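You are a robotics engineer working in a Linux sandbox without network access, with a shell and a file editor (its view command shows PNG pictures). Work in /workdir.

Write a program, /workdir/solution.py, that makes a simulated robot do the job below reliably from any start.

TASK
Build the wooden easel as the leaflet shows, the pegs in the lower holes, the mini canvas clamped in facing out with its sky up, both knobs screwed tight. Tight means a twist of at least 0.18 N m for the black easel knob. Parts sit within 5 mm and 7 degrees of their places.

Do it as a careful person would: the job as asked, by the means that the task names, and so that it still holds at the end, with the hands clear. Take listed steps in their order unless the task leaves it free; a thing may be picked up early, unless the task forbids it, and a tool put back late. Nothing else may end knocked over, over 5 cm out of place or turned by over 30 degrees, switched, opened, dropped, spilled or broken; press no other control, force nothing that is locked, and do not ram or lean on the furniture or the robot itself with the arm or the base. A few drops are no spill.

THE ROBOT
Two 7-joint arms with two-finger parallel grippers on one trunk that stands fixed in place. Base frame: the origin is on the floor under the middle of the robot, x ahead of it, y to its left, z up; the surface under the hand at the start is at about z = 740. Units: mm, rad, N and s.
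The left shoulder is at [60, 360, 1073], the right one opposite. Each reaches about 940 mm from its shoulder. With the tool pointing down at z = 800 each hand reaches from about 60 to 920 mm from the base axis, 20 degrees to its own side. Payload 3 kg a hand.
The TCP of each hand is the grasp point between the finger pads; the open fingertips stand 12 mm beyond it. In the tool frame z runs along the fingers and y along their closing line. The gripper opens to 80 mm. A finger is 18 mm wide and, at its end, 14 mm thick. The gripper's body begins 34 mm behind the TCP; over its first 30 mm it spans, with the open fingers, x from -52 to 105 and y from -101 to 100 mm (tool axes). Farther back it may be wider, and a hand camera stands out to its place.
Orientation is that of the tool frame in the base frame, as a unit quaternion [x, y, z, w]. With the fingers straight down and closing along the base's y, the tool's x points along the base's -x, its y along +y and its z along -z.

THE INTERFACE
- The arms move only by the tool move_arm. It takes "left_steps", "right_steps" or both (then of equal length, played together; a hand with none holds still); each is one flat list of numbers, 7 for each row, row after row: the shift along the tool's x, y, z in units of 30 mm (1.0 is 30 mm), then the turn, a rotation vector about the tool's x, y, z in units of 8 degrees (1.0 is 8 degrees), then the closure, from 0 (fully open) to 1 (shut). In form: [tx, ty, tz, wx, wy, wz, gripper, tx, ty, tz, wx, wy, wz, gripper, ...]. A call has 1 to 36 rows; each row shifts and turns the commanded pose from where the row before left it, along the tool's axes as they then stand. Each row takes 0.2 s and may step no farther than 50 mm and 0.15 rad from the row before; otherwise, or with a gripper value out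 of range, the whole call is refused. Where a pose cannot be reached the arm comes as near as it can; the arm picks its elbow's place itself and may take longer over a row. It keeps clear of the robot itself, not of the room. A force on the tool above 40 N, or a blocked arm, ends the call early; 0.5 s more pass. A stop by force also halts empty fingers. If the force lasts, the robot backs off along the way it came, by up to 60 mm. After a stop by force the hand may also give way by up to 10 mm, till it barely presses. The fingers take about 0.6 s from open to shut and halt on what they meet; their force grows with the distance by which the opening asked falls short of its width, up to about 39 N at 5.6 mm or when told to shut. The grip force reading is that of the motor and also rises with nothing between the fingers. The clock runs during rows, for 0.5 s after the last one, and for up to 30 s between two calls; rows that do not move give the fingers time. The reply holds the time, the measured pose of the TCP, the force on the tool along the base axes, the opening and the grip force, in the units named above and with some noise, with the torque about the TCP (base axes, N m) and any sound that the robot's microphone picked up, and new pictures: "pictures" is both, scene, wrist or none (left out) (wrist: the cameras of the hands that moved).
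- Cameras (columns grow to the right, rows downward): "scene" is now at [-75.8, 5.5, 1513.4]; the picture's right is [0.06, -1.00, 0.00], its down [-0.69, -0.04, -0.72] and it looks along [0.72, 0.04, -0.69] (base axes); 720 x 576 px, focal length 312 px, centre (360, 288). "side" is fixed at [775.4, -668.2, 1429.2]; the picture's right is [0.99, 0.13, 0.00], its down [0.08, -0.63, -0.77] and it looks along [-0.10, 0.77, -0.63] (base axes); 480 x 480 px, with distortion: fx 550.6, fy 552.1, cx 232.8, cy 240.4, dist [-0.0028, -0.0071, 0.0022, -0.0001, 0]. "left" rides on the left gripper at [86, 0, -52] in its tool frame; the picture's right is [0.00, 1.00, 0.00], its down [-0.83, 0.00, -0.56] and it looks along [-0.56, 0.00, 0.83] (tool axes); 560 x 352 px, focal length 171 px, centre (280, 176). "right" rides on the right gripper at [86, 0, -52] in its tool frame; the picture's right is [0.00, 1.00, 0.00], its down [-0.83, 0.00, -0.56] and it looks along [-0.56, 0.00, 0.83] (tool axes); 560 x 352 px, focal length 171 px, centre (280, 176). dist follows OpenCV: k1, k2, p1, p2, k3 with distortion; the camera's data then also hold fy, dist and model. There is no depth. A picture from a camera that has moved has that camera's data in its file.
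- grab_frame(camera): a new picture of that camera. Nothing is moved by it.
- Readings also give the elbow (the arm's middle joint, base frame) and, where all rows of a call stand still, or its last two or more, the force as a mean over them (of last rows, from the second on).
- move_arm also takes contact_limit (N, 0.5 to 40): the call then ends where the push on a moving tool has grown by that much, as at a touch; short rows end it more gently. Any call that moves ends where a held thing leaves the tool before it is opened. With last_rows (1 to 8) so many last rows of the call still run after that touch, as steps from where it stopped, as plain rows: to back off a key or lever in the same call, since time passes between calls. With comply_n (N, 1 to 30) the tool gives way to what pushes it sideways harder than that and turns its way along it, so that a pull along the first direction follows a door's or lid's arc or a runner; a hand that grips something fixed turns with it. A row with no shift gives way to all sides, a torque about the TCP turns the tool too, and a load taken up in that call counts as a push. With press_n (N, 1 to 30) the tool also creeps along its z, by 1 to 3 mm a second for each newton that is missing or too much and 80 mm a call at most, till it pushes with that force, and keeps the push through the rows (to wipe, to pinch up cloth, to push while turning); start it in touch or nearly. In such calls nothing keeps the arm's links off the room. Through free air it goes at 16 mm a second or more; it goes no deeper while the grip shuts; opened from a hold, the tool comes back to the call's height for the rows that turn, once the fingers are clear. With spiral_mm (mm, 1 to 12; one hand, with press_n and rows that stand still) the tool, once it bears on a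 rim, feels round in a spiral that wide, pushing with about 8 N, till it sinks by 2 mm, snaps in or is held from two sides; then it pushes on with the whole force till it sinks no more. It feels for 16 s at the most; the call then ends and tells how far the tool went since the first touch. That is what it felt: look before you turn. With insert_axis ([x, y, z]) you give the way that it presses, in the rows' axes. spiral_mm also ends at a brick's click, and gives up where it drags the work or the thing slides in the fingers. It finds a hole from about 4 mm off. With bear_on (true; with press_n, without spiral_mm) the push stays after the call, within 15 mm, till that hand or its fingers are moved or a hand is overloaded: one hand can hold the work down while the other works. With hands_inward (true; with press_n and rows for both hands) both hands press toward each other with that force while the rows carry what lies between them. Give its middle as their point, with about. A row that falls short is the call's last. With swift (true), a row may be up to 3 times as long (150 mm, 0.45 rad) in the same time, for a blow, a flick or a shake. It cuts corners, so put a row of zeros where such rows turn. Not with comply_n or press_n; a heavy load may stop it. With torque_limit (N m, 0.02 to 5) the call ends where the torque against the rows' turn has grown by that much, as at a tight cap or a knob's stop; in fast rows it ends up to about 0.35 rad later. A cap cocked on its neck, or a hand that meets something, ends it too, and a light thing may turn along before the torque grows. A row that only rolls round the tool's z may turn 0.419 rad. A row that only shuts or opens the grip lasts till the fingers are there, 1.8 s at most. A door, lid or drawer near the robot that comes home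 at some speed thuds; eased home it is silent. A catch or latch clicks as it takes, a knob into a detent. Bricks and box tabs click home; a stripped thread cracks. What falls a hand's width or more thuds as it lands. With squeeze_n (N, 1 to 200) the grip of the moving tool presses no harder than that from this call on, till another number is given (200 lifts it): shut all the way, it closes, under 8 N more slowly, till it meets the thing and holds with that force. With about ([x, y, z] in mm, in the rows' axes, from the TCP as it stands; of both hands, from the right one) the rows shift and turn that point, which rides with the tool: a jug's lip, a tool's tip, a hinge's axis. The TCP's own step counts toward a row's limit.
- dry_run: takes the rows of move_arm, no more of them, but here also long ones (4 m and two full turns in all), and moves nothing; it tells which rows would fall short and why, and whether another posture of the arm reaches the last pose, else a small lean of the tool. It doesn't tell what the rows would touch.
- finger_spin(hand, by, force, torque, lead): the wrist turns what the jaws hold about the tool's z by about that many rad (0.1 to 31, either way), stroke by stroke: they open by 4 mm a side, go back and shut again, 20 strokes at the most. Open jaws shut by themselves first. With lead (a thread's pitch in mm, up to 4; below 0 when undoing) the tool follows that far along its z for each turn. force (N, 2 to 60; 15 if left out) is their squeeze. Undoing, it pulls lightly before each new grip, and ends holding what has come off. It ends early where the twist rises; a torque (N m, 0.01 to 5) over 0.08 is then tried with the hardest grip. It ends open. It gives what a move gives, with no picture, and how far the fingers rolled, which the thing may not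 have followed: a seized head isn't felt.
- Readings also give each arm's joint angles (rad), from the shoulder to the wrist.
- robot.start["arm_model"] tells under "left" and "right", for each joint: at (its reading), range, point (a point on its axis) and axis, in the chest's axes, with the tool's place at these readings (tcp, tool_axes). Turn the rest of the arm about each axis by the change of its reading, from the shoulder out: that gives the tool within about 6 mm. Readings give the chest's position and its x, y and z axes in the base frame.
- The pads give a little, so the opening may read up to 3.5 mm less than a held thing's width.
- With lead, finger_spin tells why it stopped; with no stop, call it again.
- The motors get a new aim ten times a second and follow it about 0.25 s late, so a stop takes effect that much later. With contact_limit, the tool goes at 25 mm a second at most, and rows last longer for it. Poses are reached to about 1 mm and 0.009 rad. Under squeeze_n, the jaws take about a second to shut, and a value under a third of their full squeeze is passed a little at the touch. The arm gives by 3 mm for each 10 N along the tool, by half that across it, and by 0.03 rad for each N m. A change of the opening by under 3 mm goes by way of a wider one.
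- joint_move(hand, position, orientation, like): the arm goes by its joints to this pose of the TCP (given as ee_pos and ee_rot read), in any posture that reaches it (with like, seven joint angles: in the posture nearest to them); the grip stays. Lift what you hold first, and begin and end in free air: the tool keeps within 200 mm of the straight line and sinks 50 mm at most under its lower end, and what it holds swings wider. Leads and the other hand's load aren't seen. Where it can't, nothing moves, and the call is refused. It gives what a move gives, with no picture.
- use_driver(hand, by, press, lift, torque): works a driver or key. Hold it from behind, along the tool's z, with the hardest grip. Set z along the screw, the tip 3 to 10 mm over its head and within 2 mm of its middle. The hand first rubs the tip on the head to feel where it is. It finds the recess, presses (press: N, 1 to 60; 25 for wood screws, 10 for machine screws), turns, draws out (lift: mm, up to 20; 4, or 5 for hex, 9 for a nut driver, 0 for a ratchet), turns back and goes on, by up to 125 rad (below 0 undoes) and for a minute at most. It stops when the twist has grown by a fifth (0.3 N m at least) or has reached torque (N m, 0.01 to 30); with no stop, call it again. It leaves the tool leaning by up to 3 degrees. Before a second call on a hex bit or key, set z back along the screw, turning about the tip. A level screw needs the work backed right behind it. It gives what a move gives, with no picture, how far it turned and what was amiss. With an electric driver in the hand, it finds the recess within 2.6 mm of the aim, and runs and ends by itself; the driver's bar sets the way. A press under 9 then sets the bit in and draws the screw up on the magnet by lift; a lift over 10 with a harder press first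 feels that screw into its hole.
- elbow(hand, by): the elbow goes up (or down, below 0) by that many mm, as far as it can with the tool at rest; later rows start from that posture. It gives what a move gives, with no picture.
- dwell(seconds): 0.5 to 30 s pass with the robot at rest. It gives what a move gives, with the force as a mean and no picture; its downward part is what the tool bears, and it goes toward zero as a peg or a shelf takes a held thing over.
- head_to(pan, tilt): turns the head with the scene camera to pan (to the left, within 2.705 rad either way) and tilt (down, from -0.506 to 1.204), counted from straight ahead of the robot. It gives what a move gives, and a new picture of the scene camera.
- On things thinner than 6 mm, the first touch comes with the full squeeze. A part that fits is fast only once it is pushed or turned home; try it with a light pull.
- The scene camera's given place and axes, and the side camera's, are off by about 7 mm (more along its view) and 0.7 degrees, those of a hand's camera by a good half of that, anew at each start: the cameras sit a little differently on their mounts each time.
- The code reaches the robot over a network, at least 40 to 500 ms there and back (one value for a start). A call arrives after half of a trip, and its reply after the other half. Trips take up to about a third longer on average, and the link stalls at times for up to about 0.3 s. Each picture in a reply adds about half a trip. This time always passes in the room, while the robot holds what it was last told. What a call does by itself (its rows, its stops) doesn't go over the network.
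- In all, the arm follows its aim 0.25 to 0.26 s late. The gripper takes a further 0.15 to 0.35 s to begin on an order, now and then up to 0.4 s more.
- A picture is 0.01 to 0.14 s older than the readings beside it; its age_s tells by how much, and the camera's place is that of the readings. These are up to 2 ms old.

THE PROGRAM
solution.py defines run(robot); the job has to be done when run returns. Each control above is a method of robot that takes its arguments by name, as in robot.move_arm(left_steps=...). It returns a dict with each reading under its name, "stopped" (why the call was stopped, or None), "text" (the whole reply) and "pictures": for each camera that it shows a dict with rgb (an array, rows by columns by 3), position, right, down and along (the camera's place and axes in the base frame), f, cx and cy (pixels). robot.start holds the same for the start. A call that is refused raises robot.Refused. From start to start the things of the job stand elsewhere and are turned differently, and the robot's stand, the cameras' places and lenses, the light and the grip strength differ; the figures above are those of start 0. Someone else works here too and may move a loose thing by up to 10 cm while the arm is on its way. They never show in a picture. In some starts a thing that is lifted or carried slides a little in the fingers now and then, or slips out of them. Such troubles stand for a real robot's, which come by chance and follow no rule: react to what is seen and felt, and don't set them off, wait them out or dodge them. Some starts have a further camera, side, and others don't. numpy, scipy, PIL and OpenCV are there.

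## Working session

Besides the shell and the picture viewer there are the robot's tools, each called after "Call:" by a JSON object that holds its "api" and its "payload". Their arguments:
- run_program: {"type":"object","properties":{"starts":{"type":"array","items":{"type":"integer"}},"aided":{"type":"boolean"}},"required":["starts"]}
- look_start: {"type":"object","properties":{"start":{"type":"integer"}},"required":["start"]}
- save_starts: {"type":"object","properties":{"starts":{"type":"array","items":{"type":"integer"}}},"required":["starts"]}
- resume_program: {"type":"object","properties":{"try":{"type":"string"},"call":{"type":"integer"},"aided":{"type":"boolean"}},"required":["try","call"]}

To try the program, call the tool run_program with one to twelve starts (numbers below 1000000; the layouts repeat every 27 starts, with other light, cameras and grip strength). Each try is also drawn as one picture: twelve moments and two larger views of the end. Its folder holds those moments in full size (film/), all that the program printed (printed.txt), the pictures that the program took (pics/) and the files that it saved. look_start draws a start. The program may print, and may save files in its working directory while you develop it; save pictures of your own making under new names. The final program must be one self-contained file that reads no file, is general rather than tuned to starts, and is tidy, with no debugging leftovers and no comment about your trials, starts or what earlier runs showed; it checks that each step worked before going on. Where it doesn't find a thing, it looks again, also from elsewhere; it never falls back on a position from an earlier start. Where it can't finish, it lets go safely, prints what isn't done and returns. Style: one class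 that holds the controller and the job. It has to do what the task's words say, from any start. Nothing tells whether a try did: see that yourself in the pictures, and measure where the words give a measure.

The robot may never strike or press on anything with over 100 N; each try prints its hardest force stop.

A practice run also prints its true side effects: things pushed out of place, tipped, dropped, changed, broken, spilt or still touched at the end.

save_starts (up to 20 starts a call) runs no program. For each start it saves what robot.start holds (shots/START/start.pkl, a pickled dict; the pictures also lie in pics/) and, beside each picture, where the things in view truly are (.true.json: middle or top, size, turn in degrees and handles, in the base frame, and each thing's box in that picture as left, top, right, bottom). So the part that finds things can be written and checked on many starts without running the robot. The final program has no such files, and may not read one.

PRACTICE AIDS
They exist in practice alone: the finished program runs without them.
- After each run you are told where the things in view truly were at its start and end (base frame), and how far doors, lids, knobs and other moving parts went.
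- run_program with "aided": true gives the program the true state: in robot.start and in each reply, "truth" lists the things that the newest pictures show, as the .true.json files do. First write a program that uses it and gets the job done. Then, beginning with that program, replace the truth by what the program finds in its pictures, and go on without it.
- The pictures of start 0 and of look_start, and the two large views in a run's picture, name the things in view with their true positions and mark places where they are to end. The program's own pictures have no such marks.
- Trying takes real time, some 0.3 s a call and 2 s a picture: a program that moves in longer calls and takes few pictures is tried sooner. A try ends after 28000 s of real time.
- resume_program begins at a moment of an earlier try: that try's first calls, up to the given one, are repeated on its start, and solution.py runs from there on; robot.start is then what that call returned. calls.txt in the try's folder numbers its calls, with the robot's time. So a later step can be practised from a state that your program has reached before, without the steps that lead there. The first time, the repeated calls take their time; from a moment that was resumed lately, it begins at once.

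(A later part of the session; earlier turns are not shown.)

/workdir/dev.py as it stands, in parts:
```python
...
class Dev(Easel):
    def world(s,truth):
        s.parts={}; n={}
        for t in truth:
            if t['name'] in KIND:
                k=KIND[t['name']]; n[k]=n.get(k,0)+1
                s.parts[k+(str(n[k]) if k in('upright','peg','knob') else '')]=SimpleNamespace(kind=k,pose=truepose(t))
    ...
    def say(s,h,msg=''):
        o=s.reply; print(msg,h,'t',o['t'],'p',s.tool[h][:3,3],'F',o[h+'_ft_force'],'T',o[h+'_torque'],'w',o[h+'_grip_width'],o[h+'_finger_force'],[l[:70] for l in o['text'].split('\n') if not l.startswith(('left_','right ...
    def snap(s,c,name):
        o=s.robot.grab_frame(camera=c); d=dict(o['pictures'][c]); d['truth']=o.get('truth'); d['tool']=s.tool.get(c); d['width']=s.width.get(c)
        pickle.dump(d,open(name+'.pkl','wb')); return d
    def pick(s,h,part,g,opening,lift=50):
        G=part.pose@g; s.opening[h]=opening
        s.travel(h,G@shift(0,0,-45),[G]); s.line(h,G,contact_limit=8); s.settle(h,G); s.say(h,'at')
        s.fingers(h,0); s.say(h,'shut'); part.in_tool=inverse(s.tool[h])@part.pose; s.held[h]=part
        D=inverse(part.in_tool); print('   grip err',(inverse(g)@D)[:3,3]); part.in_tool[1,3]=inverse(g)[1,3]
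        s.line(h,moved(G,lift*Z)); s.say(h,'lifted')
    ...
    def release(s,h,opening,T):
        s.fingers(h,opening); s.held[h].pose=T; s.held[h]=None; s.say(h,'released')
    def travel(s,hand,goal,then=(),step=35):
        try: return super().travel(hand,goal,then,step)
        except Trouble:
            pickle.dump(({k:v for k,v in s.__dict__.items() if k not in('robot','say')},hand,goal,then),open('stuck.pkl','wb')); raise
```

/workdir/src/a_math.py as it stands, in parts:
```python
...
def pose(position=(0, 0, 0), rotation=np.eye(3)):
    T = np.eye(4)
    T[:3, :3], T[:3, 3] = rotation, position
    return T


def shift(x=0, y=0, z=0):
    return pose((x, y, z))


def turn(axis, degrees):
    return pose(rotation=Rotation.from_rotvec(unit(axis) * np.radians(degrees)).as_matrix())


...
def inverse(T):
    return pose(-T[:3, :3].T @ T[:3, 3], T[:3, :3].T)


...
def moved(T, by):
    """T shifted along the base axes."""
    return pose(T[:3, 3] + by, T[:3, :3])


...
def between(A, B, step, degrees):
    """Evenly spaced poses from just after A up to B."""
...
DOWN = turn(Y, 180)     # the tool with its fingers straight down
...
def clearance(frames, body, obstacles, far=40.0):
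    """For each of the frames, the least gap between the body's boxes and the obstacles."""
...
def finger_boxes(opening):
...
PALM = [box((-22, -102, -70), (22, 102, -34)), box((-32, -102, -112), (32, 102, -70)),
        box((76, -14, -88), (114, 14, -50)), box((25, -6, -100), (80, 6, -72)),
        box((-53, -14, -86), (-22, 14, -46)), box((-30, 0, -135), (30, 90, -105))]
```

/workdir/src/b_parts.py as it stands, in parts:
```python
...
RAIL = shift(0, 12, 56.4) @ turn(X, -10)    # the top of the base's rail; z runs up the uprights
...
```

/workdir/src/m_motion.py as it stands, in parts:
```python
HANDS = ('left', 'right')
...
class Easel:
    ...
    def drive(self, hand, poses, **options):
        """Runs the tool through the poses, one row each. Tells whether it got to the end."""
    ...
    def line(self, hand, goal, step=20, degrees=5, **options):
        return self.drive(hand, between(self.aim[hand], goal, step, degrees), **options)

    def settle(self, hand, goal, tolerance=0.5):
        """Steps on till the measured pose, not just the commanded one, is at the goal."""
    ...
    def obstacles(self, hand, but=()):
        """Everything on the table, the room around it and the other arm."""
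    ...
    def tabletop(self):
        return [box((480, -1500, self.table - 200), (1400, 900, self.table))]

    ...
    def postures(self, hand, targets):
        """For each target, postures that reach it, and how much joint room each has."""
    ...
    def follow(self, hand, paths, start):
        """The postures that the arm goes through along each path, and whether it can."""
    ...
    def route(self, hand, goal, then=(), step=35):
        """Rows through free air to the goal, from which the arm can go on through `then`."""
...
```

```bash
cd /workdir && ls && cat src/a_math.py src/b_parts.py
```

```text
dev.py
e1.py
e2.py
e3.py
e4.py
e5.py
e6.py
ex1.py
fit1.py
geo.py
kin.py
lib0.py
mont.py
ortho.py
pics
runs
shots
solution.py
src
start0
t_kin.py
t_lay.py
t_stuck.py
t_tab.py
truth.py
v
import itertools
from types import SimpleNamespace

import cv2
import numpy as np
from scipy.spatial.transform import Rotation

# ---------------------------------------------------------------- poses (4 x 4, mm)

X, Y, Z = np.eye(3)


def unit(v):
    v = np.asarray(v, float)
    return v / np.linalg.norm(v, axis=-1, keepdims=True)


def pose(position=(0, 0, 0), rotation=np.eye(3)):
    T = np.eye(4)
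    T[:3, :3], T[:3, 3] = rotation, position
    return T


def shift(x=0, y=0, z=0):
    return pose((x, y, z))


def turn(axis, degrees):
    return pose(rotation=Rotation.from_rotvec(unit(axis) * np.radians(degrees)).as_matrix())


def twist(v):
    """The pose given by a shift and a rotation vector."""
    return pose(v[:3], Rotation.from_rotvec(v[3:]).as_matrix())


def inverse(T):
    return pose(-T[:3, :3].T @ T[:3, 3], T[:3, :3].T)


def apply(T, points):
    return np.asarray(points, float) @ T[:3, :3].T + T[:3, 3]


def moved(T, by):
    """T shifted along the base axes."""
    return pose(T[:3, 3] + by, T[:3, :3])


def rotvec(R):
    return Rotation.from_matrix(R).as_rotvec()


def apart(A, B):
    """Distance (mm) and angle (degrees) between two poses."""
    angle = np.linalg.norm(rotvec(A[:3, :3].T @ B[:3, :3]))
    return np.linalg.norm(A[:3, 3] - B[:3, 3]), np.degrees(angle)


def heading(T):
    return np.degrees(np.arctan2(T[1, 0], T[0, 0]))


def between(A, B, step, degrees):
    """Evenly spaced poses from just after A up to B."""
    distance, angle = apart(A, B)
    n = int(max(1, np.ceil(distance / step), np.ceil(angle / degrees)))
    spin = rotvec(A[:3, :3].T @ B[:3, :3])
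    return [pose(A[:3, 3] + t * (B[:3, 3] - A[:3, 3]),
                 A[:3, :3] @ Rotation.from_rotvec(t * spin).as_matrix())
            for t in np.arange(1, n + 1) / n]


DOWN = turn(Y, 180)     # the tool with its fingers straight down


# ---------------------------------------------------------------- boxes

def box(low, high, frame=np.eye(4)):
    """A box as its middle's pose and its half sizes."""
    low, high = np.array(low, float), np.array(high, float)
    return frame @ pose((low + high) / 2), np.abs(high - low) / 2


def placed(T, boxes):
    return [(T @ middle, half) for middle, half in boxes]


def box_gaps(A, a, B, b):
    """Gaps between pairs of boxes along their best separating axis."""
    R = np.einsum('nji,njk->nik', A[:, :3, :3], B[:, :3, :3])
    t = np.einsum('nji,nj->ni', A[:, :3, :3], B[:, :3, 3] - A[:, :3, 3])
    own = np.broadcast_to(np.eye(3), R.shape)
    other = R.transpose(0, 2, 1)
    crossed = np.cross(own[:, :, None], other[:, None]).reshape(-1, 9, 3)
    axes = np.concatenate([own, other, crossed], 1)
    length = np.linalg.norm(axes, axis=2)
    gaps = (np.abs(axes @ t[..., None]) - np.abs(axes) @ a[..., None]
            - np.abs(axes @ R) @ b[..., None])[..., 0]
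    return np.where(length > 1e-3, gaps / np.maximum(length, 1e-3), -np.inf).max(1)


def point_gaps(points, boxes):
    """Distances from points (..., 3) to each of the boxes."""
    B, half = map(np.array, zip(*boxes))
    origin = np.einsum('bji,bj->bi', B[:, :3, :3], B[:, :3, 3])
    local = points @ B[:, :3, :3].transpose(1, 0, 2).reshape(3, -1)
    out = np.abs(local.reshape(points.shape[:-1] + (-1, 3)) - origin) - half
    return np.linalg.norm(np.maximum(out, 0), axis=-1) + np.minimum(out.max(-1), 0)


def clearance(frames, body, obstacles, far=40.0):
    """For each of the frames, the least gap between the body's boxes and the obstacles."""
    frames = np.asarray(frames).reshape(-1, 4, 4)
    least = np.full(len(frames), far)
    if not body or not obstacles:
        return least
    A, a = map(np.array, zip(*body))
    B, b = map(np.array, zip(*obstacles))
    A = frames[:, None] @ A
    near = point_gaps(A[..., :3, 3], obstacles) - np.linalg.norm(a, axis=1)[:, None] < far
    k, i, j = np.nonzero(near)
    np.minimum.at(least, k, box_gaps(A[k, i], a[i], B[j], b[j]))
    return least


# ---------------------------------------------------------------- the arms

def arm_from_model(model, chest):
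    axes = unit(model['axis']) @ chest[:3, :3].T
    low, high = np.array(model['range']).T
    return SimpleNamespace(
        at=np.array(model['at']), low=low, high=high, axes=axes,
        skew=np.array([np.cross(np.eye(3), axis) for axis in axes]),
        points=apply(chest, model['point']),
        tool=chest @ pose(model['tcp'], np.array(model['tool_axes']).T))


def forward(arm, Q):
    """Tool poses, joint points and joint axes for the postures Q (n x 7)."""
    angle = (np.atleast_2d(Q) - arm.at)[..., None, None]
    steps = np.zeros(angle.shape[:2] + (4, 4))
    steps[..., :3, :3] = (np.eye(3) + np.sin(angle) * arm.skew
                          + (1 - np.cos(angle)) * (arm.skew @ arm.skew))
    steps[..., :3, 3] = arm.points - (steps[..., :3, :3] @ arm.points[..., None])[..., 0]
    steps[..., 3, 3] = 1
    for i in range(1, 7):
        steps[:, i] = steps[:, i - 1] @ steps[:, i]
    points = (steps[..., :3, :3] @ arm.points[..., None])[..., 0] + steps[..., :3, 3]
    axes = (steps[..., :3, :3] @ arm.axes[..., None])[..., 0]
    return steps[:, 6] @ arm.tool, points, axes


def joint_room(arm, Q):
    """How far the postures are from the nearest joint limit or from a stretched elbow."""
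    room = np.minimum(Q - arm.low, arm.high - Q)
    return np.minimum(room.min(-1), Q[..., 3] - STRETCHED)


STRETCHED = 0.47    # the elbow's reading at which the arm is longest


def solve(arm, targets, Q, rounds=40, ease=0.0):
    """Damped least squares from the postures Q; ease pulls them away from the joint limits."""
    Q = np.array(np.atleast_2d(Q), float)
    targets = np.broadcast_to(targets, (len(Q), 4, 4))
    low = np.where(np.arange(7) == 3, STRETCHED, arm.low)
    middle, span = (low + arm.high) / 2, (arm.high - low) / 2
    for i in range(rounds):
        tools, points, axes = forward(arm, Q)
        error = np.c_[(targets[:, :3, 3] - tools[:, :3, 3]) / 300,
                      rotvec(targets[:, :3, :3] @ tools[:, :3, :3].transpose(0, 2, 1))]
        reached = np.linalg.norm(error, axis=1) < 1.5e-3
        easing = ease and i < rounds - 10
        if reached.all() and not easing:
            break
        J = np.concatenate([np.cross(axes, tools[:, None, :3, 3] - points) / 300, axes], 2)
        pull = -ease * ((Q - middle) / span) ** 3 if easing else 0 * Q
        error = error - np.einsum('nij,ni->nj', J, pull)
        normal = J.transpose(0, 2, 1) @ J + 1e-3 * np.eye(6)
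        step = pull + (J @ np.linalg.solve(normal, error[..., None]))[..., 0]
        step *= np.minimum(1, 0.4 / (np.abs(step).max(1, keepdims=True) + 1e-9))
        Q = np.clip(Q + step, low, arm.high)
    return Q, reached


def link_spheres(arm, Q):
    """Middles (n x m x 3) and radii of spheres that cover the arm up to the flange."""
    tools, points, axes = forward(arm, Q)
    shoulder, elbow, wrist, across = points[:, 1], points[:, 3], points[:, 5], axes[:, 5]
    tcp, z = tools[:, :3, 3], tools[:, :3, 2]
    spheres = [(0.5 * (shoulder + elbow), 85), (elbow, 110)]
    spheres += [(wrist + t * (elbow - wrist), 85) for t in (0.75, 0.55)]
    spheres += [(wrist + t * (elbow - wrist) + side * across, 55)
                for t in (0.35, 0.17, 0) for side in (-75, 0, 75)]
    spheres += [(tcp - back * z, radius) for back, radius in ((135, 48), (165, 48), (200, 52), (240, 52))]
    return np.stack([s[0] for s in spheres], 1), np.array([s[1] for s in spheres], float)


def finger_boxes(opening):
    boxes = []
    for side in (1, -1):
        pad = opening / 2
        boxes.append(box((-9, side * pad, -6), (9, side * (pad + 14), 12)))
        boxes.append(box((-10, side * (pad + 1), -16), (10, side * (pad + 20), -6)))
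        boxes.append(box((-10.5, side * (pad + 1), -34), (10.5, side * (pad + 26), -16)))
    return boxes


PALM = [box((-22, -102, -70), (22, 102, -34)), box((-32, -102, -112), (32, 102, -70)),
        box((76, -14, -88), (114, 14, -50)), box((25, -6, -100), (80, 6, -72)),
        box((-53, -14, -86), (-22, 14, -46)), box((-30, 0, -135), (30, 90, -105))]


# ---------------------------------------------------------------- the parts
# Each part has its own frame: x along its length, its front towards -y, z = 0 at its foot.

RAIL = shift(0, 12, 56.4) @ turn(X, -10)    # the top of the base's rail; z runs up the uprights
SOCKET = 30.0                               # depth of the rail's sockets
SIDES = (60, -60)                           # where the uprights stand along the rail
PEG_HOLE = 62 - SOCKET                      # heights above the rail ...
LEDGE_SEAT = PEG_HOLE + 7
CANVAS_SEAT = LEDGE_SEAT + 16
CLAMP_SEAT = CANVAS_SEAT + 127 - 7
CROWN_SEAT = 236 - SOCKET
KNOB_SEAT = CROWN_SEAT + 12

SOLIDS = {
    'base': [box((-120, -80, 0), (120, 80, 16)), box((-110, -20, -44), (110, 20, 0), RAIL)],
    'upright': [box((-8, -8, 0), (8, 8, 233)), box((-3, -3, 233), (3, 3, 260))],
    'trough': [box((-100, -2, 0), (100, 34, 14)), box((-100, -34, 0), (100, -2, 4)),
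               box((-100, -34, 0), (100, -28.5, 14))],
    'ledge': [box((-110, -26.5, 0), (110, 26.5, 16)), box((-110, -26.5, 0), (110, -18.5, 23))],
    'clamp': [box((-82, -26.5, 7), (82, 26.5, 23)), box((-82, -26.5, 0), (82, -18.5, 23))],
    'crown': [box((-85, -12, 0), (85, 12, 12))],
    'peg': [box((-3, -3, 0), (3, 3, 28)), box((-7, -7, 28), (7, 7, 48))],
    'knob': [box((-7, -7, 0), (7, 7, 6)), box((-13, -13, 6), (13, 13, 20))],
    'canvas': [box((-89, -8, 0), (89, 8, 127))],
    'block': [box((-90, -20, 0), (90, 20, 32))],
    'stand': [box((-60, -40, 0), (60, 40, 12)), box((-60, 10, 0), (60, 20, 34)),
              box((-60, -20, 0), (60, -10, 34))],
}
```

```bash
cd /workdir && cat src/m_motion.py dev.py e6.py t_stuck.py
```

```text
HANDS = ('left', 'right')
OTHER = {'left': 'right', 'right': 'left'}
OUTWARD = {'left': 1, 'right': -1}


class Trouble(Exception):
    pass


class Easel:
    def __init__(self, robot):
        self.robot = robot
        start = robot.start
        chest = pose(start['chest position'], np.array(start['chest axes']).T)
        self.arm = {hand: arm_from_model(start['arm_model'][hand], chest) for hand in HANDS}
        self.note(start)
        self.aim = dict(self.tool)
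        self.opening = dict.fromkeys(HANDS, 80.0)
        self.held = dict.fromkeys(HANDS)
        self.parts = {}
        self.table = 740.0
        self.room = []

    # ------------------------------------------------------------ readings and rows

    def note(self, reply):
        self.reply = reply
        self.tool = {hand: pose(reply[hand + '_ee_pos'],
                                Rotation.from_quat(reply[hand + '_ee_rot']).as_matrix())
                     for hand in HANDS}
        self.joints = {hand: np.array(reply[hand + '_joint angles']) for hand in HANDS}
        self.width = {hand: reply[hand + '_grip_width'] for hand in HANDS}
        self.force = {hand: np.array(reply[hand + '_ft_force']) for hand in HANDS}
        return reply

    def drive(self, hand, poses, **options):
        """Runs the tool through the poses, one row each. Tells whether it got to the end."""
        for first in range(0, len(poses), 36):
            rows, at = [], self.aim[hand]
            for T in poses[first:first + 36]:
                step, at = inverse(at) @ T, T
                rows += [*step[:3, 3] / 30, *np.degrees(rotvec(step[:3, :3])) / 8,
                         1 - self.opening[hand] / 80]
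            steps = {hand + '_steps': [float(value) for value in rows]}
            reply = self.note(self.robot.move_arm(pictures='none', **steps, **options))
            distance, angle = apart(self.tool[hand], at)
            arrived = not reply['stopped'] and distance < 6 and angle < 4
            self.aim[hand] = at if arrived and 'press_n' not in options else self.tool[hand]
            if not arrived:
                return False
        return True

    def line(self, hand, goal, step=20, degrees=5, **options):
        return self.drive(hand, between(self.aim[hand], goal, step, degrees), **options)

    def settle(self, hand, goal, tolerance=0.5):
        """Steps on till the measured pose, not just the commanded one, is at the goal."""
        for _ in range(3):
            distance, angle = apart(self.tool[hand], goal)
            if distance < tolerance and angle < 0.3:
                break
            self.aim[hand] = self.tool[hand]
            self.line(hand, goal)

    def fingers(self, hand, opening, **options):
        self.opening[hand] = float(np.clip(opening, 0, 80))
        self.drive(hand, [self.aim[hand]], **options)

    # ------------------------------------------------------------ planning

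    def solids(self, part):
        return placed(part.pose, SOLIDS[part.kind])

    def obstacles(self, hand, but=()):
        """Everything on the table, the room around it and the other arm."""
        boxes = list(self.room)
        for part in self.parts.values():
            if not any(part is other for other in (*but, self.held[hand])):
                boxes += self.solids(part)
        other = OTHER[hand]
        middles, radii = link_spheres(self.arm[other], self.joints[other])
        boxes += [(pose(middle), np.full(3, 0.85 * r)) for middle, r in zip(middles[0], radii)]
        return boxes + placed(self.tool[other], PALM + finger_boxes(self.opening[other]))

    def tabletop(self):
        return [box((480, -1500, self.table - 200), (1400, 900, self.table))]

    def body(self, hand):
        part = self.held[hand]
        if part is None:
            return PALM + finger_boxes(self.opening[hand])
        return PALM + finger_boxes(self.width[hand]) + placed(part.in_tool, SOLIDS[part.kind])

    def link_gaps(self, hand, Q, obstacles):
        middles, radii = link_spheres(self.arm[hand], Q)
        return (point_gaps(middles, obstacles).min(-1) - radii).min(-1)

    def postures(self, hand, targets):
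        """For each target, postures that reach it, and how much joint room each has."""
        arm, targets = self.arm[hand], np.asarray(targets).reshape(-1, 4, 4)
        seeds = np.array([[0, 0.4, 0, 1.8, wrist, 1.0, roll]
                          for wrist in (-1.8, 0, 1.8) for roll in (-2.6, -0.8, 1.0)])
        Q = np.tile(seeds, (len(targets), 1, 1))
        way = targets[:, :3, 3] - 200 * targets[:, :3, 2] - arm.points[1]
        Q[..., 0] = (np.arctan2(way[:, 1], way[:, 0]) * arm.axes[0, 2])[:, None]
        Q, reached = solve(arm, np.repeat(targets, len(seeds), 0), Q.reshape(-1, 7), 45, 0.12)
        room = np.where(reached, joint_room(arm, Q), -1)
        obstacles = self.obstacles(hand) + self.tabletop()
        room[reached] = np.minimum(room[reached], self.link_gaps(hand, Q[reached], obstacles) / 25)
        return Q.reshape(len(targets), -1, 7), room.reshape(len(targets), -1)

    def follow(self, hand, paths, start):
        """The postures that the arm goes through along each path, and whether it can."""
        arm, length = self.arm[hand], max(map(len, paths))
        poses = np.array([path + path[-1:] * (length - len(path)) for path in paths])
        Q, track = np.broadcast_to(start, (len(paths), 7)), []
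        possible = np.ones(len(paths), bool)
        for i in range(length):
            after, reached = solve(arm, poses[:, i], Q, 8)
            possible &= reached & (np.abs(after - Q).max(1) < 0.7)
            Q = after
            track.append(Q)
        return poses, np.stack(track, 1), possible

    def route(self, hand, goal, then=(), step=35):
        """Rows through free air to the goal, from which the arm can go on through `then`."""
        arm, start, now = self.arm[hand], self.aim[hand], self.joints[hand]
        Q, room = self.postures(hand, [goal])
        ends = []
        for i in np.argsort(np.abs(Q[0] - now).sum(1)):
            if room[0, i] > 0 and all(np.abs(Q[0, i] - q).max() > 0.8 for q in ends):
                ends.append(Q[0, i])
        swings = [[start, goal]]
        for q in ends[:3]:
            stations = forward(arm, now + np.linspace(0, 1, 5)[1:-1, None] * (q - now))[0]
            swings.append([start, *stations, goal])
        paths, costs = [], []
        top = max(start[2, 3], goal[2, 3])
        for swing, lift, pull in itertools.product(swings, (0, 50, 110, 180, 260), (0, 0.6)):
            corners = []
            for T in (start, goal):
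                rise = top + lift - T[2, 3]
                inward = unit((arm.points[1] - T[:3, 3]) * (1, 1, 0))
                corners.append(T[:3, 3] + rise * (Z + pull * inward))
            stations = [pose(at, T[:3, :3]) for at, T in zip(np.linspace(*corners, len(swing)), swing)]
            path = [start]
            for T in stations + [goal]:
                if max(apart(path[-1], T)) > 0.01:
                    path += between(path[-1], T, step, 7)
            paths.append(path[1:] or [goal])
            costs.append(len(path) + 2 * pull)
        tail = [goal]
        for T in then:
            tail += between(tail[-1], T, 30, 7)
        poses, track, possible = self.follow(hand, paths, now)
        after = self.follow(hand, [tail] * len(paths), track[:, -1])
        possible &= after[2]
        obstacles, body = self.obstacles(hand) + self.tabletop(), self.body(hand)
        needed = min(12, clearance([start, goal], body, obstacles).min() - 1.5)
        best = None
        for k in np.nonzero(possible)[0]:
            n = len(paths[k])
            gaps = clearance(poses[k, :n], body, obstacles)
            links = self.link_gaps(hand, track[k, :n], obstacles)
            if gaps.min() < needed or links.min() < min(0, links[0] - 1):
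                continue
            room = joint_room(arm, np.r_[track[k, n // 4:], after[1][k]]).min()
            cost = (costs[k] + 0.5 * np.maximum(30 - np.minimum(gaps, links + 15), 0).sum()
                    + 150 * max(0.3 - room, 0))
            if best is None or cost < best[0]:
                best = cost, paths[k]

    def travel(self, hand, goal, then=(), step=35):
        path = self.route(hand, goal, then, step)
        if path is None:
            raise Trouble('no way for the %s hand' % hand)
        if not self.drive(hand, path):
            raise Trouble('the %s hand was stopped on its way' % hand)

    def rest(self, hand):
        """Puts the arm out of the way, in its plain posture."""
        goal = shift(430, 430 * OUTWARD[hand], self.table + 330) @ DOWN
        if apart(self.aim[hand], goal)[0] < 5:
            return
        self.travel(hand, goal)
        posture = solve(self.arm[hand], goal, [0, 0, 0, 2.2, 0, 1.0, 0])[0][0]
        if np.abs(posture - self.joints[hand]).max() > 0.3:
            self.note(self.robot.joint_move(
                hand=hand, position=goal[:3, 3].tolist(), like=posture.tolist(),
                orientation=Rotation.from_matrix(goal[:3, :3]).as_quat().tolist()))

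import pickle
np.set_printoptions(precision=2,suppress=True,linewidth=170)
KIND={'easel base':'base','easel upright':'upright','brush trough':'trough','canvas ledge':'ledge','dark canvas clamp':'clamp','crown rail':'crown','ledge peg':'peg','black easel knob':'knob','mini canvas':'canvas','fittings block':'block','slotted canvas block':'stand'}
def truepose(t):
    k=KIND[t['name']]; T=pose(t['centre'])@turn(Z,t['yaw'])
    if k=='upright' and t['tilt']>45: return T@turn(Y,-90)@shift(0,0,-130)
    T[2,3]=t['foot_top_z'][0]; return T
class Dev(Easel):
    def world(s,truth):
        s.parts={}; n={}
        for t in truth:
            if t['name'] in KIND:
                k=KIND[t['name']]; n[k]=n.get(k,0)+1
                s.parts[k+(str(n[k]) if k in('upright','peg','knob') else '')]=SimpleNamespace(kind=k,pose=truepose(t))
    def tr(s,cam='scene',names=None):
        o=s.robot.grab_frame(camera=cam)
        for t in o['truth']:
            if names and any(n in t['name'] for n in names): print('   TRUTH',t['name'],t['centre'],t['yaw'],t['tilt'],t['foot_top_z'])
        return o['truth']
    def say(s,h,msg=''):
        o=s.reply; print(msg,h,'t',o['t'],'p',s.tool[h][:3,3],'F',o[h+'_ft_force'],'T',o[h+'_torque'],'w',o[h+'_grip_width'],o[h+'_finger_force'],[l[:70] for l in o['text'].split('\n') if not l.startswith(('left_','right_','chest','head','t:','left joints','right joints','stops so'))])
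    def snap(s,c,name):
        o=s.robot.grab_frame(camera=c); d=dict(o['pictures'][c]); d['truth']=o.get('truth'); d['tool']=s.tool.get(c); d['width']=s.width.get(c)
        pickle.dump(d,open(name+'.pkl','wb')); return d
    def pick(s,h,part,g,opening,lift=50):
        G=part.pose@g; s.opening[h]=opening
        s.travel(h,G@shift(0,0,-45),[G]); s.line(h,G,contact_limit=8); s.settle(h,G); s.say(h,'at')
        s.fingers(h,0); s.say(h,'shut'); part.in_tool=inverse(s.tool[h])@part.pose; s.held[h]=part
        D=inverse(part.in_tool); print('   grip err',(inverse(g)@D)[:3,3]); part.in_tool[1,3]=inverse(g)[1,3]
        s.line(h,moved(G,lift*Z)); s.say(h,'lifted')
    def at(s,h,T): return T@inverse(s.held[h].in_tool)
    def release(s,h,opening,T):
        s.fingers(h,opening); s.held[h].pose=T; s.held[h]=None; s.say(h,'released')
    def travel(s,hand,goal,then=(),step=35):
        try: return super().travel(hand,goal,then,step)
        except Trouble:
            pickle.dump(({k:v for k,v in s.__dict__.items() if k not in('robot','say')},hand,goal,then),open('stuck.pkl','wb')); raise
def run(robot):
    s=Dev(robot); s.world(s.tr('scene')+s.tr('left')); P=s.parts; h='left'
    for k in list(P):
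        if k[:-1] in('upright','peg','knob') or k=='crown': del P[k]
    P['upright1']=SimpleNamespace(kind='upright',pose=pose((679,601,748))@turn(Y,-90)@shift(0,0,-130))
    P['upright2']=SimpleNamespace(kind='upright',pose=pose((680,539,748))@turn(Y,-90)@shift(0,0,-130))
    b=P['base']; B=b.pose; say=s.say; s.say=lambda *a:None
    def base(cam='left'):
        b.pose=truepose([t for t in s.tr(cam) if t['name']=='easel base'][0]); return b.pose
    print('MARK uprights'); s.tr('left',['upright','base'])
    R=b.pose@RAIL
    for n,x in(('upright2',60),('upright1',-60)): P[n].pose=R@shift(x,0,-30)
    u=P['trough']; g=shift(0,-31.2,17.5)@DOWN
    g=min((g,g@turn(Z,180)),key=lambda g:-(u.pose@g)[1,0]); s.pick(h,u,g,17)
    S=R@shift(0,-16,0); G=s.at(h,S@shift(0,0,250)); s.travel(h,G,[s.at(h,S)],step=25); s.snap(h,'trough_above')
    for z in (215,190,150,100,50,-3):
        s.line(h,s.at(h,S@shift(0,0,z)),step=5,contact_limit=6); say(h,str((inverse(S)@s.tool[h]@u.in_tool)[:3,3]))
    s.snap(h,'trough_in'); s.release(h,17,S); s.line(h,s.aim[h]@shift(0,0,-250),step=25); s.tr('left',['trough','base'])
    s.rest('left'); h='right'; print('MARK trough'); s.say=say
    tr=s.tr('scene')+s.tr('right')
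    pegs={tuple(t['centre']):t for t in tr if t['name']=='ledge peg'}
    R=b.pose@RAIL
    for (k,t),x in zip(sorted(pegs.items()),(-60,60)):
        p=P['peg%d'%x]=SimpleNamespace(kind='peg',pose=truepose(t)); p.pose[:3,:3]=np.eye(3)
    for x in(-60,60):
        p=P['peg%d'%x]; g=shift(0,0,42)@DOWN@turn(Z,180)
        s.say=lambda *a:None
        s.pick(h,p,g,26,40)
        S=R@shift(x,20,32)@turn(X,90)@turn(Z,90)
        if s.at(h,S)[2,0]<0: S=S@turn(Z,180)
        G=s.at(h,S@shift(0,0,45)); s.travel(h,G,[s.at(h,S)],step=25)
        G=s.at(h,S@shift(0,0,31)); s.line(h,G); s.settle(h,G); s.snap(h,'peg%d'%x)
        rel=lambda:str((inverse(S)@s.tool[h]@p.in_tool)[:3,3])
        s.line(h,s.at(h,S@shift(0,0,-3)),step=3,contact_limit=3); say(h,rel())
        if (inverse(S)@s.tool[h]@p.in_tool)[2,3]>20:
            s.drive(h,[s.aim[h]]*2,press_n=5,spiral_mm=3); say(h,'spiral'+rel())
        s.line(h,s.aim[h]@shift(0,0,30),step=3,contact_limit=6); say(h,rel())
        s.release(h,26,S); s.line(h,s.aim[h]@shift(0,0,-50)); s.tr('right',['peg','base'])
import sys,glob
exec(''.join(open(f).read() for f in('src/a_math.py','src/b_parts.py','src/m_motion.py','dev.py')))
d,h,goal,then=pickle.load(open(sorted(glob.glob('runs/*/stuck.pkl'))[-1],'rb'))
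s=Dev.__new__(Dev); s.__dict__.update(d)
print(s.joints[h],s.aim[h],goal,then)
Q,room=s.postures(h,[goal]+list(then)); print(Q[0],room)
print(clearance([s.aim[h],goal],s.body(h),s.obstacles(h)+s.tabletop()))
f=s.follow
def follow(*a):
    r=f(*a); print(r[2].astype(int),r[1][0,-1]); return r
s.follow=follow
print(s.route(h,goal,then) is None)
```

```bash
cd /workdir && python t_stuck.py; ls runs | tail -5; cat runs/019_start0/calls.txt | tail -8
```

```text
[-0.02 -0.54 -0.15  2.6  -0.09  1.08 -0.11] [[  -1.     0.     0.   429.3]
 [   0.     1.     0.  -429.6]
 [   0.     0.    -1.  1069.8]
 [   0.     0.     0.     1. ]] [[  1.   0.   0. 731.]
 [  0.  -1.   0. -98.]
 [  0.   0.  -1. 827.]
 [  0.   0.   0.   1.]] [array([[  1.,   0.,   0., 731.],
       [  0.,  -1.,   0., -98.],
       [  0.,   0.,  -1., 782.],
       [  0.,   0.,   0.,   1.]])]
[[ 0.01  0.9   0.47  1.44 -0.47  0.91 -2.53]
 [-0.05  0.93  0.55  1.44 -0.55  0.93 -2.49]
 [ 0.51  1.57 -1.61  0.47 -1.79 -0.58  0.33]
 [ 0.19  0.85  0.23  1.46 -0.23  0.87 -2.65]
 [ 0.05  0.88  0.41  1.45 -0.41  0.9  -2.56]
 [ 1.19  1.51 -1.42  1.37  1.48  1.43  2.08]
 [ 0.42  0.83 -0.06  1.46  0.06  0.85 -2.8 ]
 [ 0.2   1.6   1.56  0.47  1.8  -0.58  0.44]
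 [ 1.19  1.52 -1.42  1.37  1.49  1.44  2.08]] [[ 0.    0.13 -1.   -0.36 -0.09 -1.   -0.73 -1.   -1.  ]
 [-0.47 -0.33 -1.   -0.88 -0.58 -1.   -1.26 -1.   -1.  ]]
[40.   10.98]
[0 0 0 0 0 0 0 0 0 0 1 1 1 1 1 1 0 1 0 1] [ 1.19  1.58 -1.5   1.37  1.57  1.5   2.08]
[0 0 0 0 0 0 0 0 0 0 1 1 1 1 1 1 1 1 1 1] [ 1.18  1.62 -1.43  1.35  1.59  1.43  2.08]
True
015_start0
016_start0
017_start0
018_start0
019_start0
114 246.9 s grab_frame
115 249.5 s move_arm
116 252.4 s move_arm
117 252.8 s grab_frame
118 257.1 s move_arm
119 259.1 s joint_move
120 259.4 s grab_frame
121 260.1 s grab_frame
```

View /workdir/start0/pics/000_scene.png

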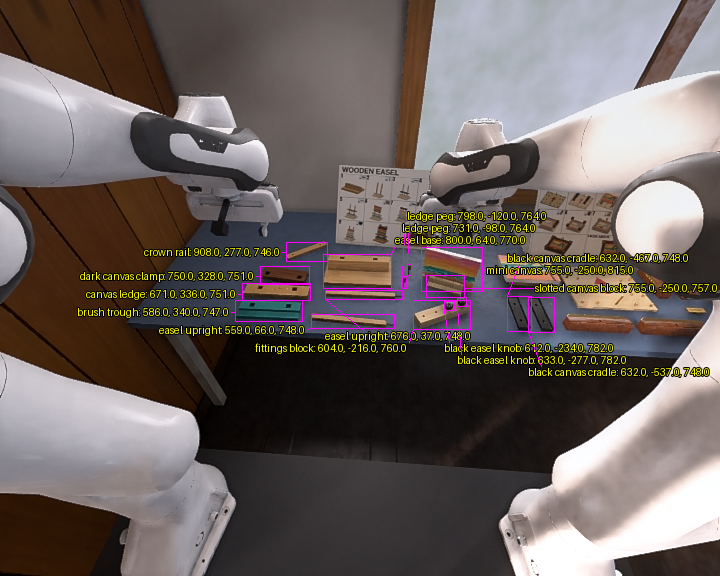

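```bash
cd /workdir
cat >> src/m_motion.py <<'EOF'

    def ease(self, hand, tools, opening, but):
        """The cost of standing at each of the tool poses; infinite where the hand cannot."""
        body = PALM + finger_boxes(opening)
        gaps = np.minimum(clearance(tools, body, self.obstacles(hand, but)),
                          clearance(tools, body, self.tabletop()) * 8)
        costs = np.where(gaps > 1, 4 * np.maximum(10 - gaps, 0), np.inf)
        free = np.isfinite(costs)
        if free.any():
            room = self.postures(hand, np.array(tools)[free])[1].max(1)
            costs[free] += np.where(room > 0.03, 150 * np.maximum(0.35 - room, 0), np.inf)
        return costs

    def rehearse(self, hand, part, grip, way):
        """Whether the arm finds a way to the grip and, with the part, on along the given poses."""
        trial = copy.copy(self)
        for name in ('aim', 'joints', 'opening', 'width', 'held'):
            setattr(trial, name, dict(getattr(self, name)))
        trial.opening[hand] = trial.width[hand] = grip.opening
        at = part.pose @ grip.pose
        path = trial.route(hand, at @ shift(0, 0, -HOVER), [at])
        if path is None:
            return False
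        lifted = moved(at, grip.lift * Z)
        path += between(path[-1], at, 20, 5) + between(at, lifted, 20, 5)
        track, possible = trial.follow(hand, [path], self.joints[hand])[1:]
        trial.aim[hand], trial.joints[hand] = lifted, track[0, -1]
        trial.held[hand], part.in_tool = part, inverse(grip.pose)
        tools = [T @ grip.pose for T in way]
        return possible[0] and trial.route(hand, tools[0], tools[1:]) is not None

    def choose(self, part, grips, ways, hands=HANDS):
        """The best hand, grip and way; a way lists the part's poses from free air to its place."""
        options = []
        for hand in hands:
            taking = np.array([grip.cost for grip in grips], float)
            for opening in {grip.opening for grip in grips}:
                alike = [i for i, grip in enumerate(grips) if grip.opening == opening]
                taking[alike] += self.ease(hand, [part.pose @ grips[i].pose for i in alike], opening, [part])
            for i in np.argsort(taking)[:10]:
                if np.isfinite(taking[i]):
                    grip = grips[i]
                    tools = [way[end] @ grip.pose for end in (0, -1) for way in ways]
                    placing = self.ease(hand, tools, grip.opening, [part]).reshape(2, -1).max(0)
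                    options += [(taking[i] + cost, hand, grip, way)
                                for cost, way in zip(placing, ways) if np.isfinite(cost)]
        for _, hand, grip, way in sorted(options, key=lambda option: option[0])[:12]:
            if self.rehearse(hand, part, grip, way):
                return hand, grip, way
        return None
EOF
sed -i 's/^import itertools/import copy\nimport itertools/' src/a_math.py
sed -i "s/^OUTWARD = .*/&\nHOVER = 45.0        # how far from a grip the hand waits/" src/m_motion.py
cat > e7.py <<'EOF'
def Grip(p,opening,cost=0,lift=50): return SimpleNamespace(pose=p,opening=opening,cost=cost,lift=lift)
def setup(robot,done):
    s=Dev(robot); tr=s.tr('scene')+s.tr('right')+s.tr('left')
    tr=list({(t['name'],tuple(t['centre'])):t for t in tr}.values()); s.world(tr); P=s.parts
    R=P['base'].pose@RAIL
    P['upright1']=SimpleNamespace(kind='upright',pose=R@shift(60,0,-30)); P['upright2']=SimpleNamespace(kind='upright',pose=R@shift(-60,0,-30))
    P['trough']=SimpleNamespace(kind='trough',pose=R@shift(0,-16,0))
    for k,T in done.items(): P[k]=SimpleNamespace(kind=k.rstrip('12'),pose=R@T)
    print(list(P)); return s,P,R
def run(robot):
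    s,P,R=setup(robot,{}); say=s.say
    for n,x in (('peg1',-60),('peg2',60)):
        p=P[n]; p.pose[:3,:3]=np.eye(3)
        grips=[Grip(turn(Z,a)@shift(0,0,42)@DOWN@turn(Y,t),26,abs(t),40) for a in range(0,360,30) for t in(0,-20,20,-40,40)]
        S=R@shift(x,20,32)@turn(X,90)
        ways=[[S@turn(Z,a)@shift(0,0,50),S@turn(Z,a)] for a in range(0,360,30)]
        h,g,way=s.choose(p,grips,ways,['right']); S=way[-1]; print(g.cost,(S@g.pose)[:3,:3].T)
        s.say=lambda *a:None
        s.pick(h,p,g.pose,26,40)
        s.travel(h,s.at(h,way[0]),[s.at(h,S)],step=25)
        G=s.at(h,S@shift(0,0,31)); s.line(h,G); s.settle(h,G); s.snap(h,'peg%d'%x); print('MARK',n)
        rel=lambda:str((inverse(S)@s.tool[h]@p.in_tool)[:3,3])
        s.line(h,s.at(h,S@shift(0,0,-3)),step=3,contact_limit=2); say(h,rel())
        if (inverse(S)@s.tool[h]@p.in_tool)[2,3]>20:
            s.drive(h,[s.aim[h]]*2,press_n=3,spiral_mm=3); say(h,'spiral'+rel())
        s.line(h,s.aim[h]@shift(0,0,30),step=3,contact_limit=2.5); say(h,rel()); s.snap(h,'pegin%d'%x)
        s.release(h,26,S); s.line(h,s.aim[h]@shift(0,0,-50)); s.tr('right',['peg','base']);s.snap(h,'pegout%d'%x)
EOF
cat > b.sh <<'EOF'
cat src/a_math.py src/b_parts.py src/m_motion.py dev.py "$@" > solution.py
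EOF
sh b.sh e7.py
```

```text
(no output)
```

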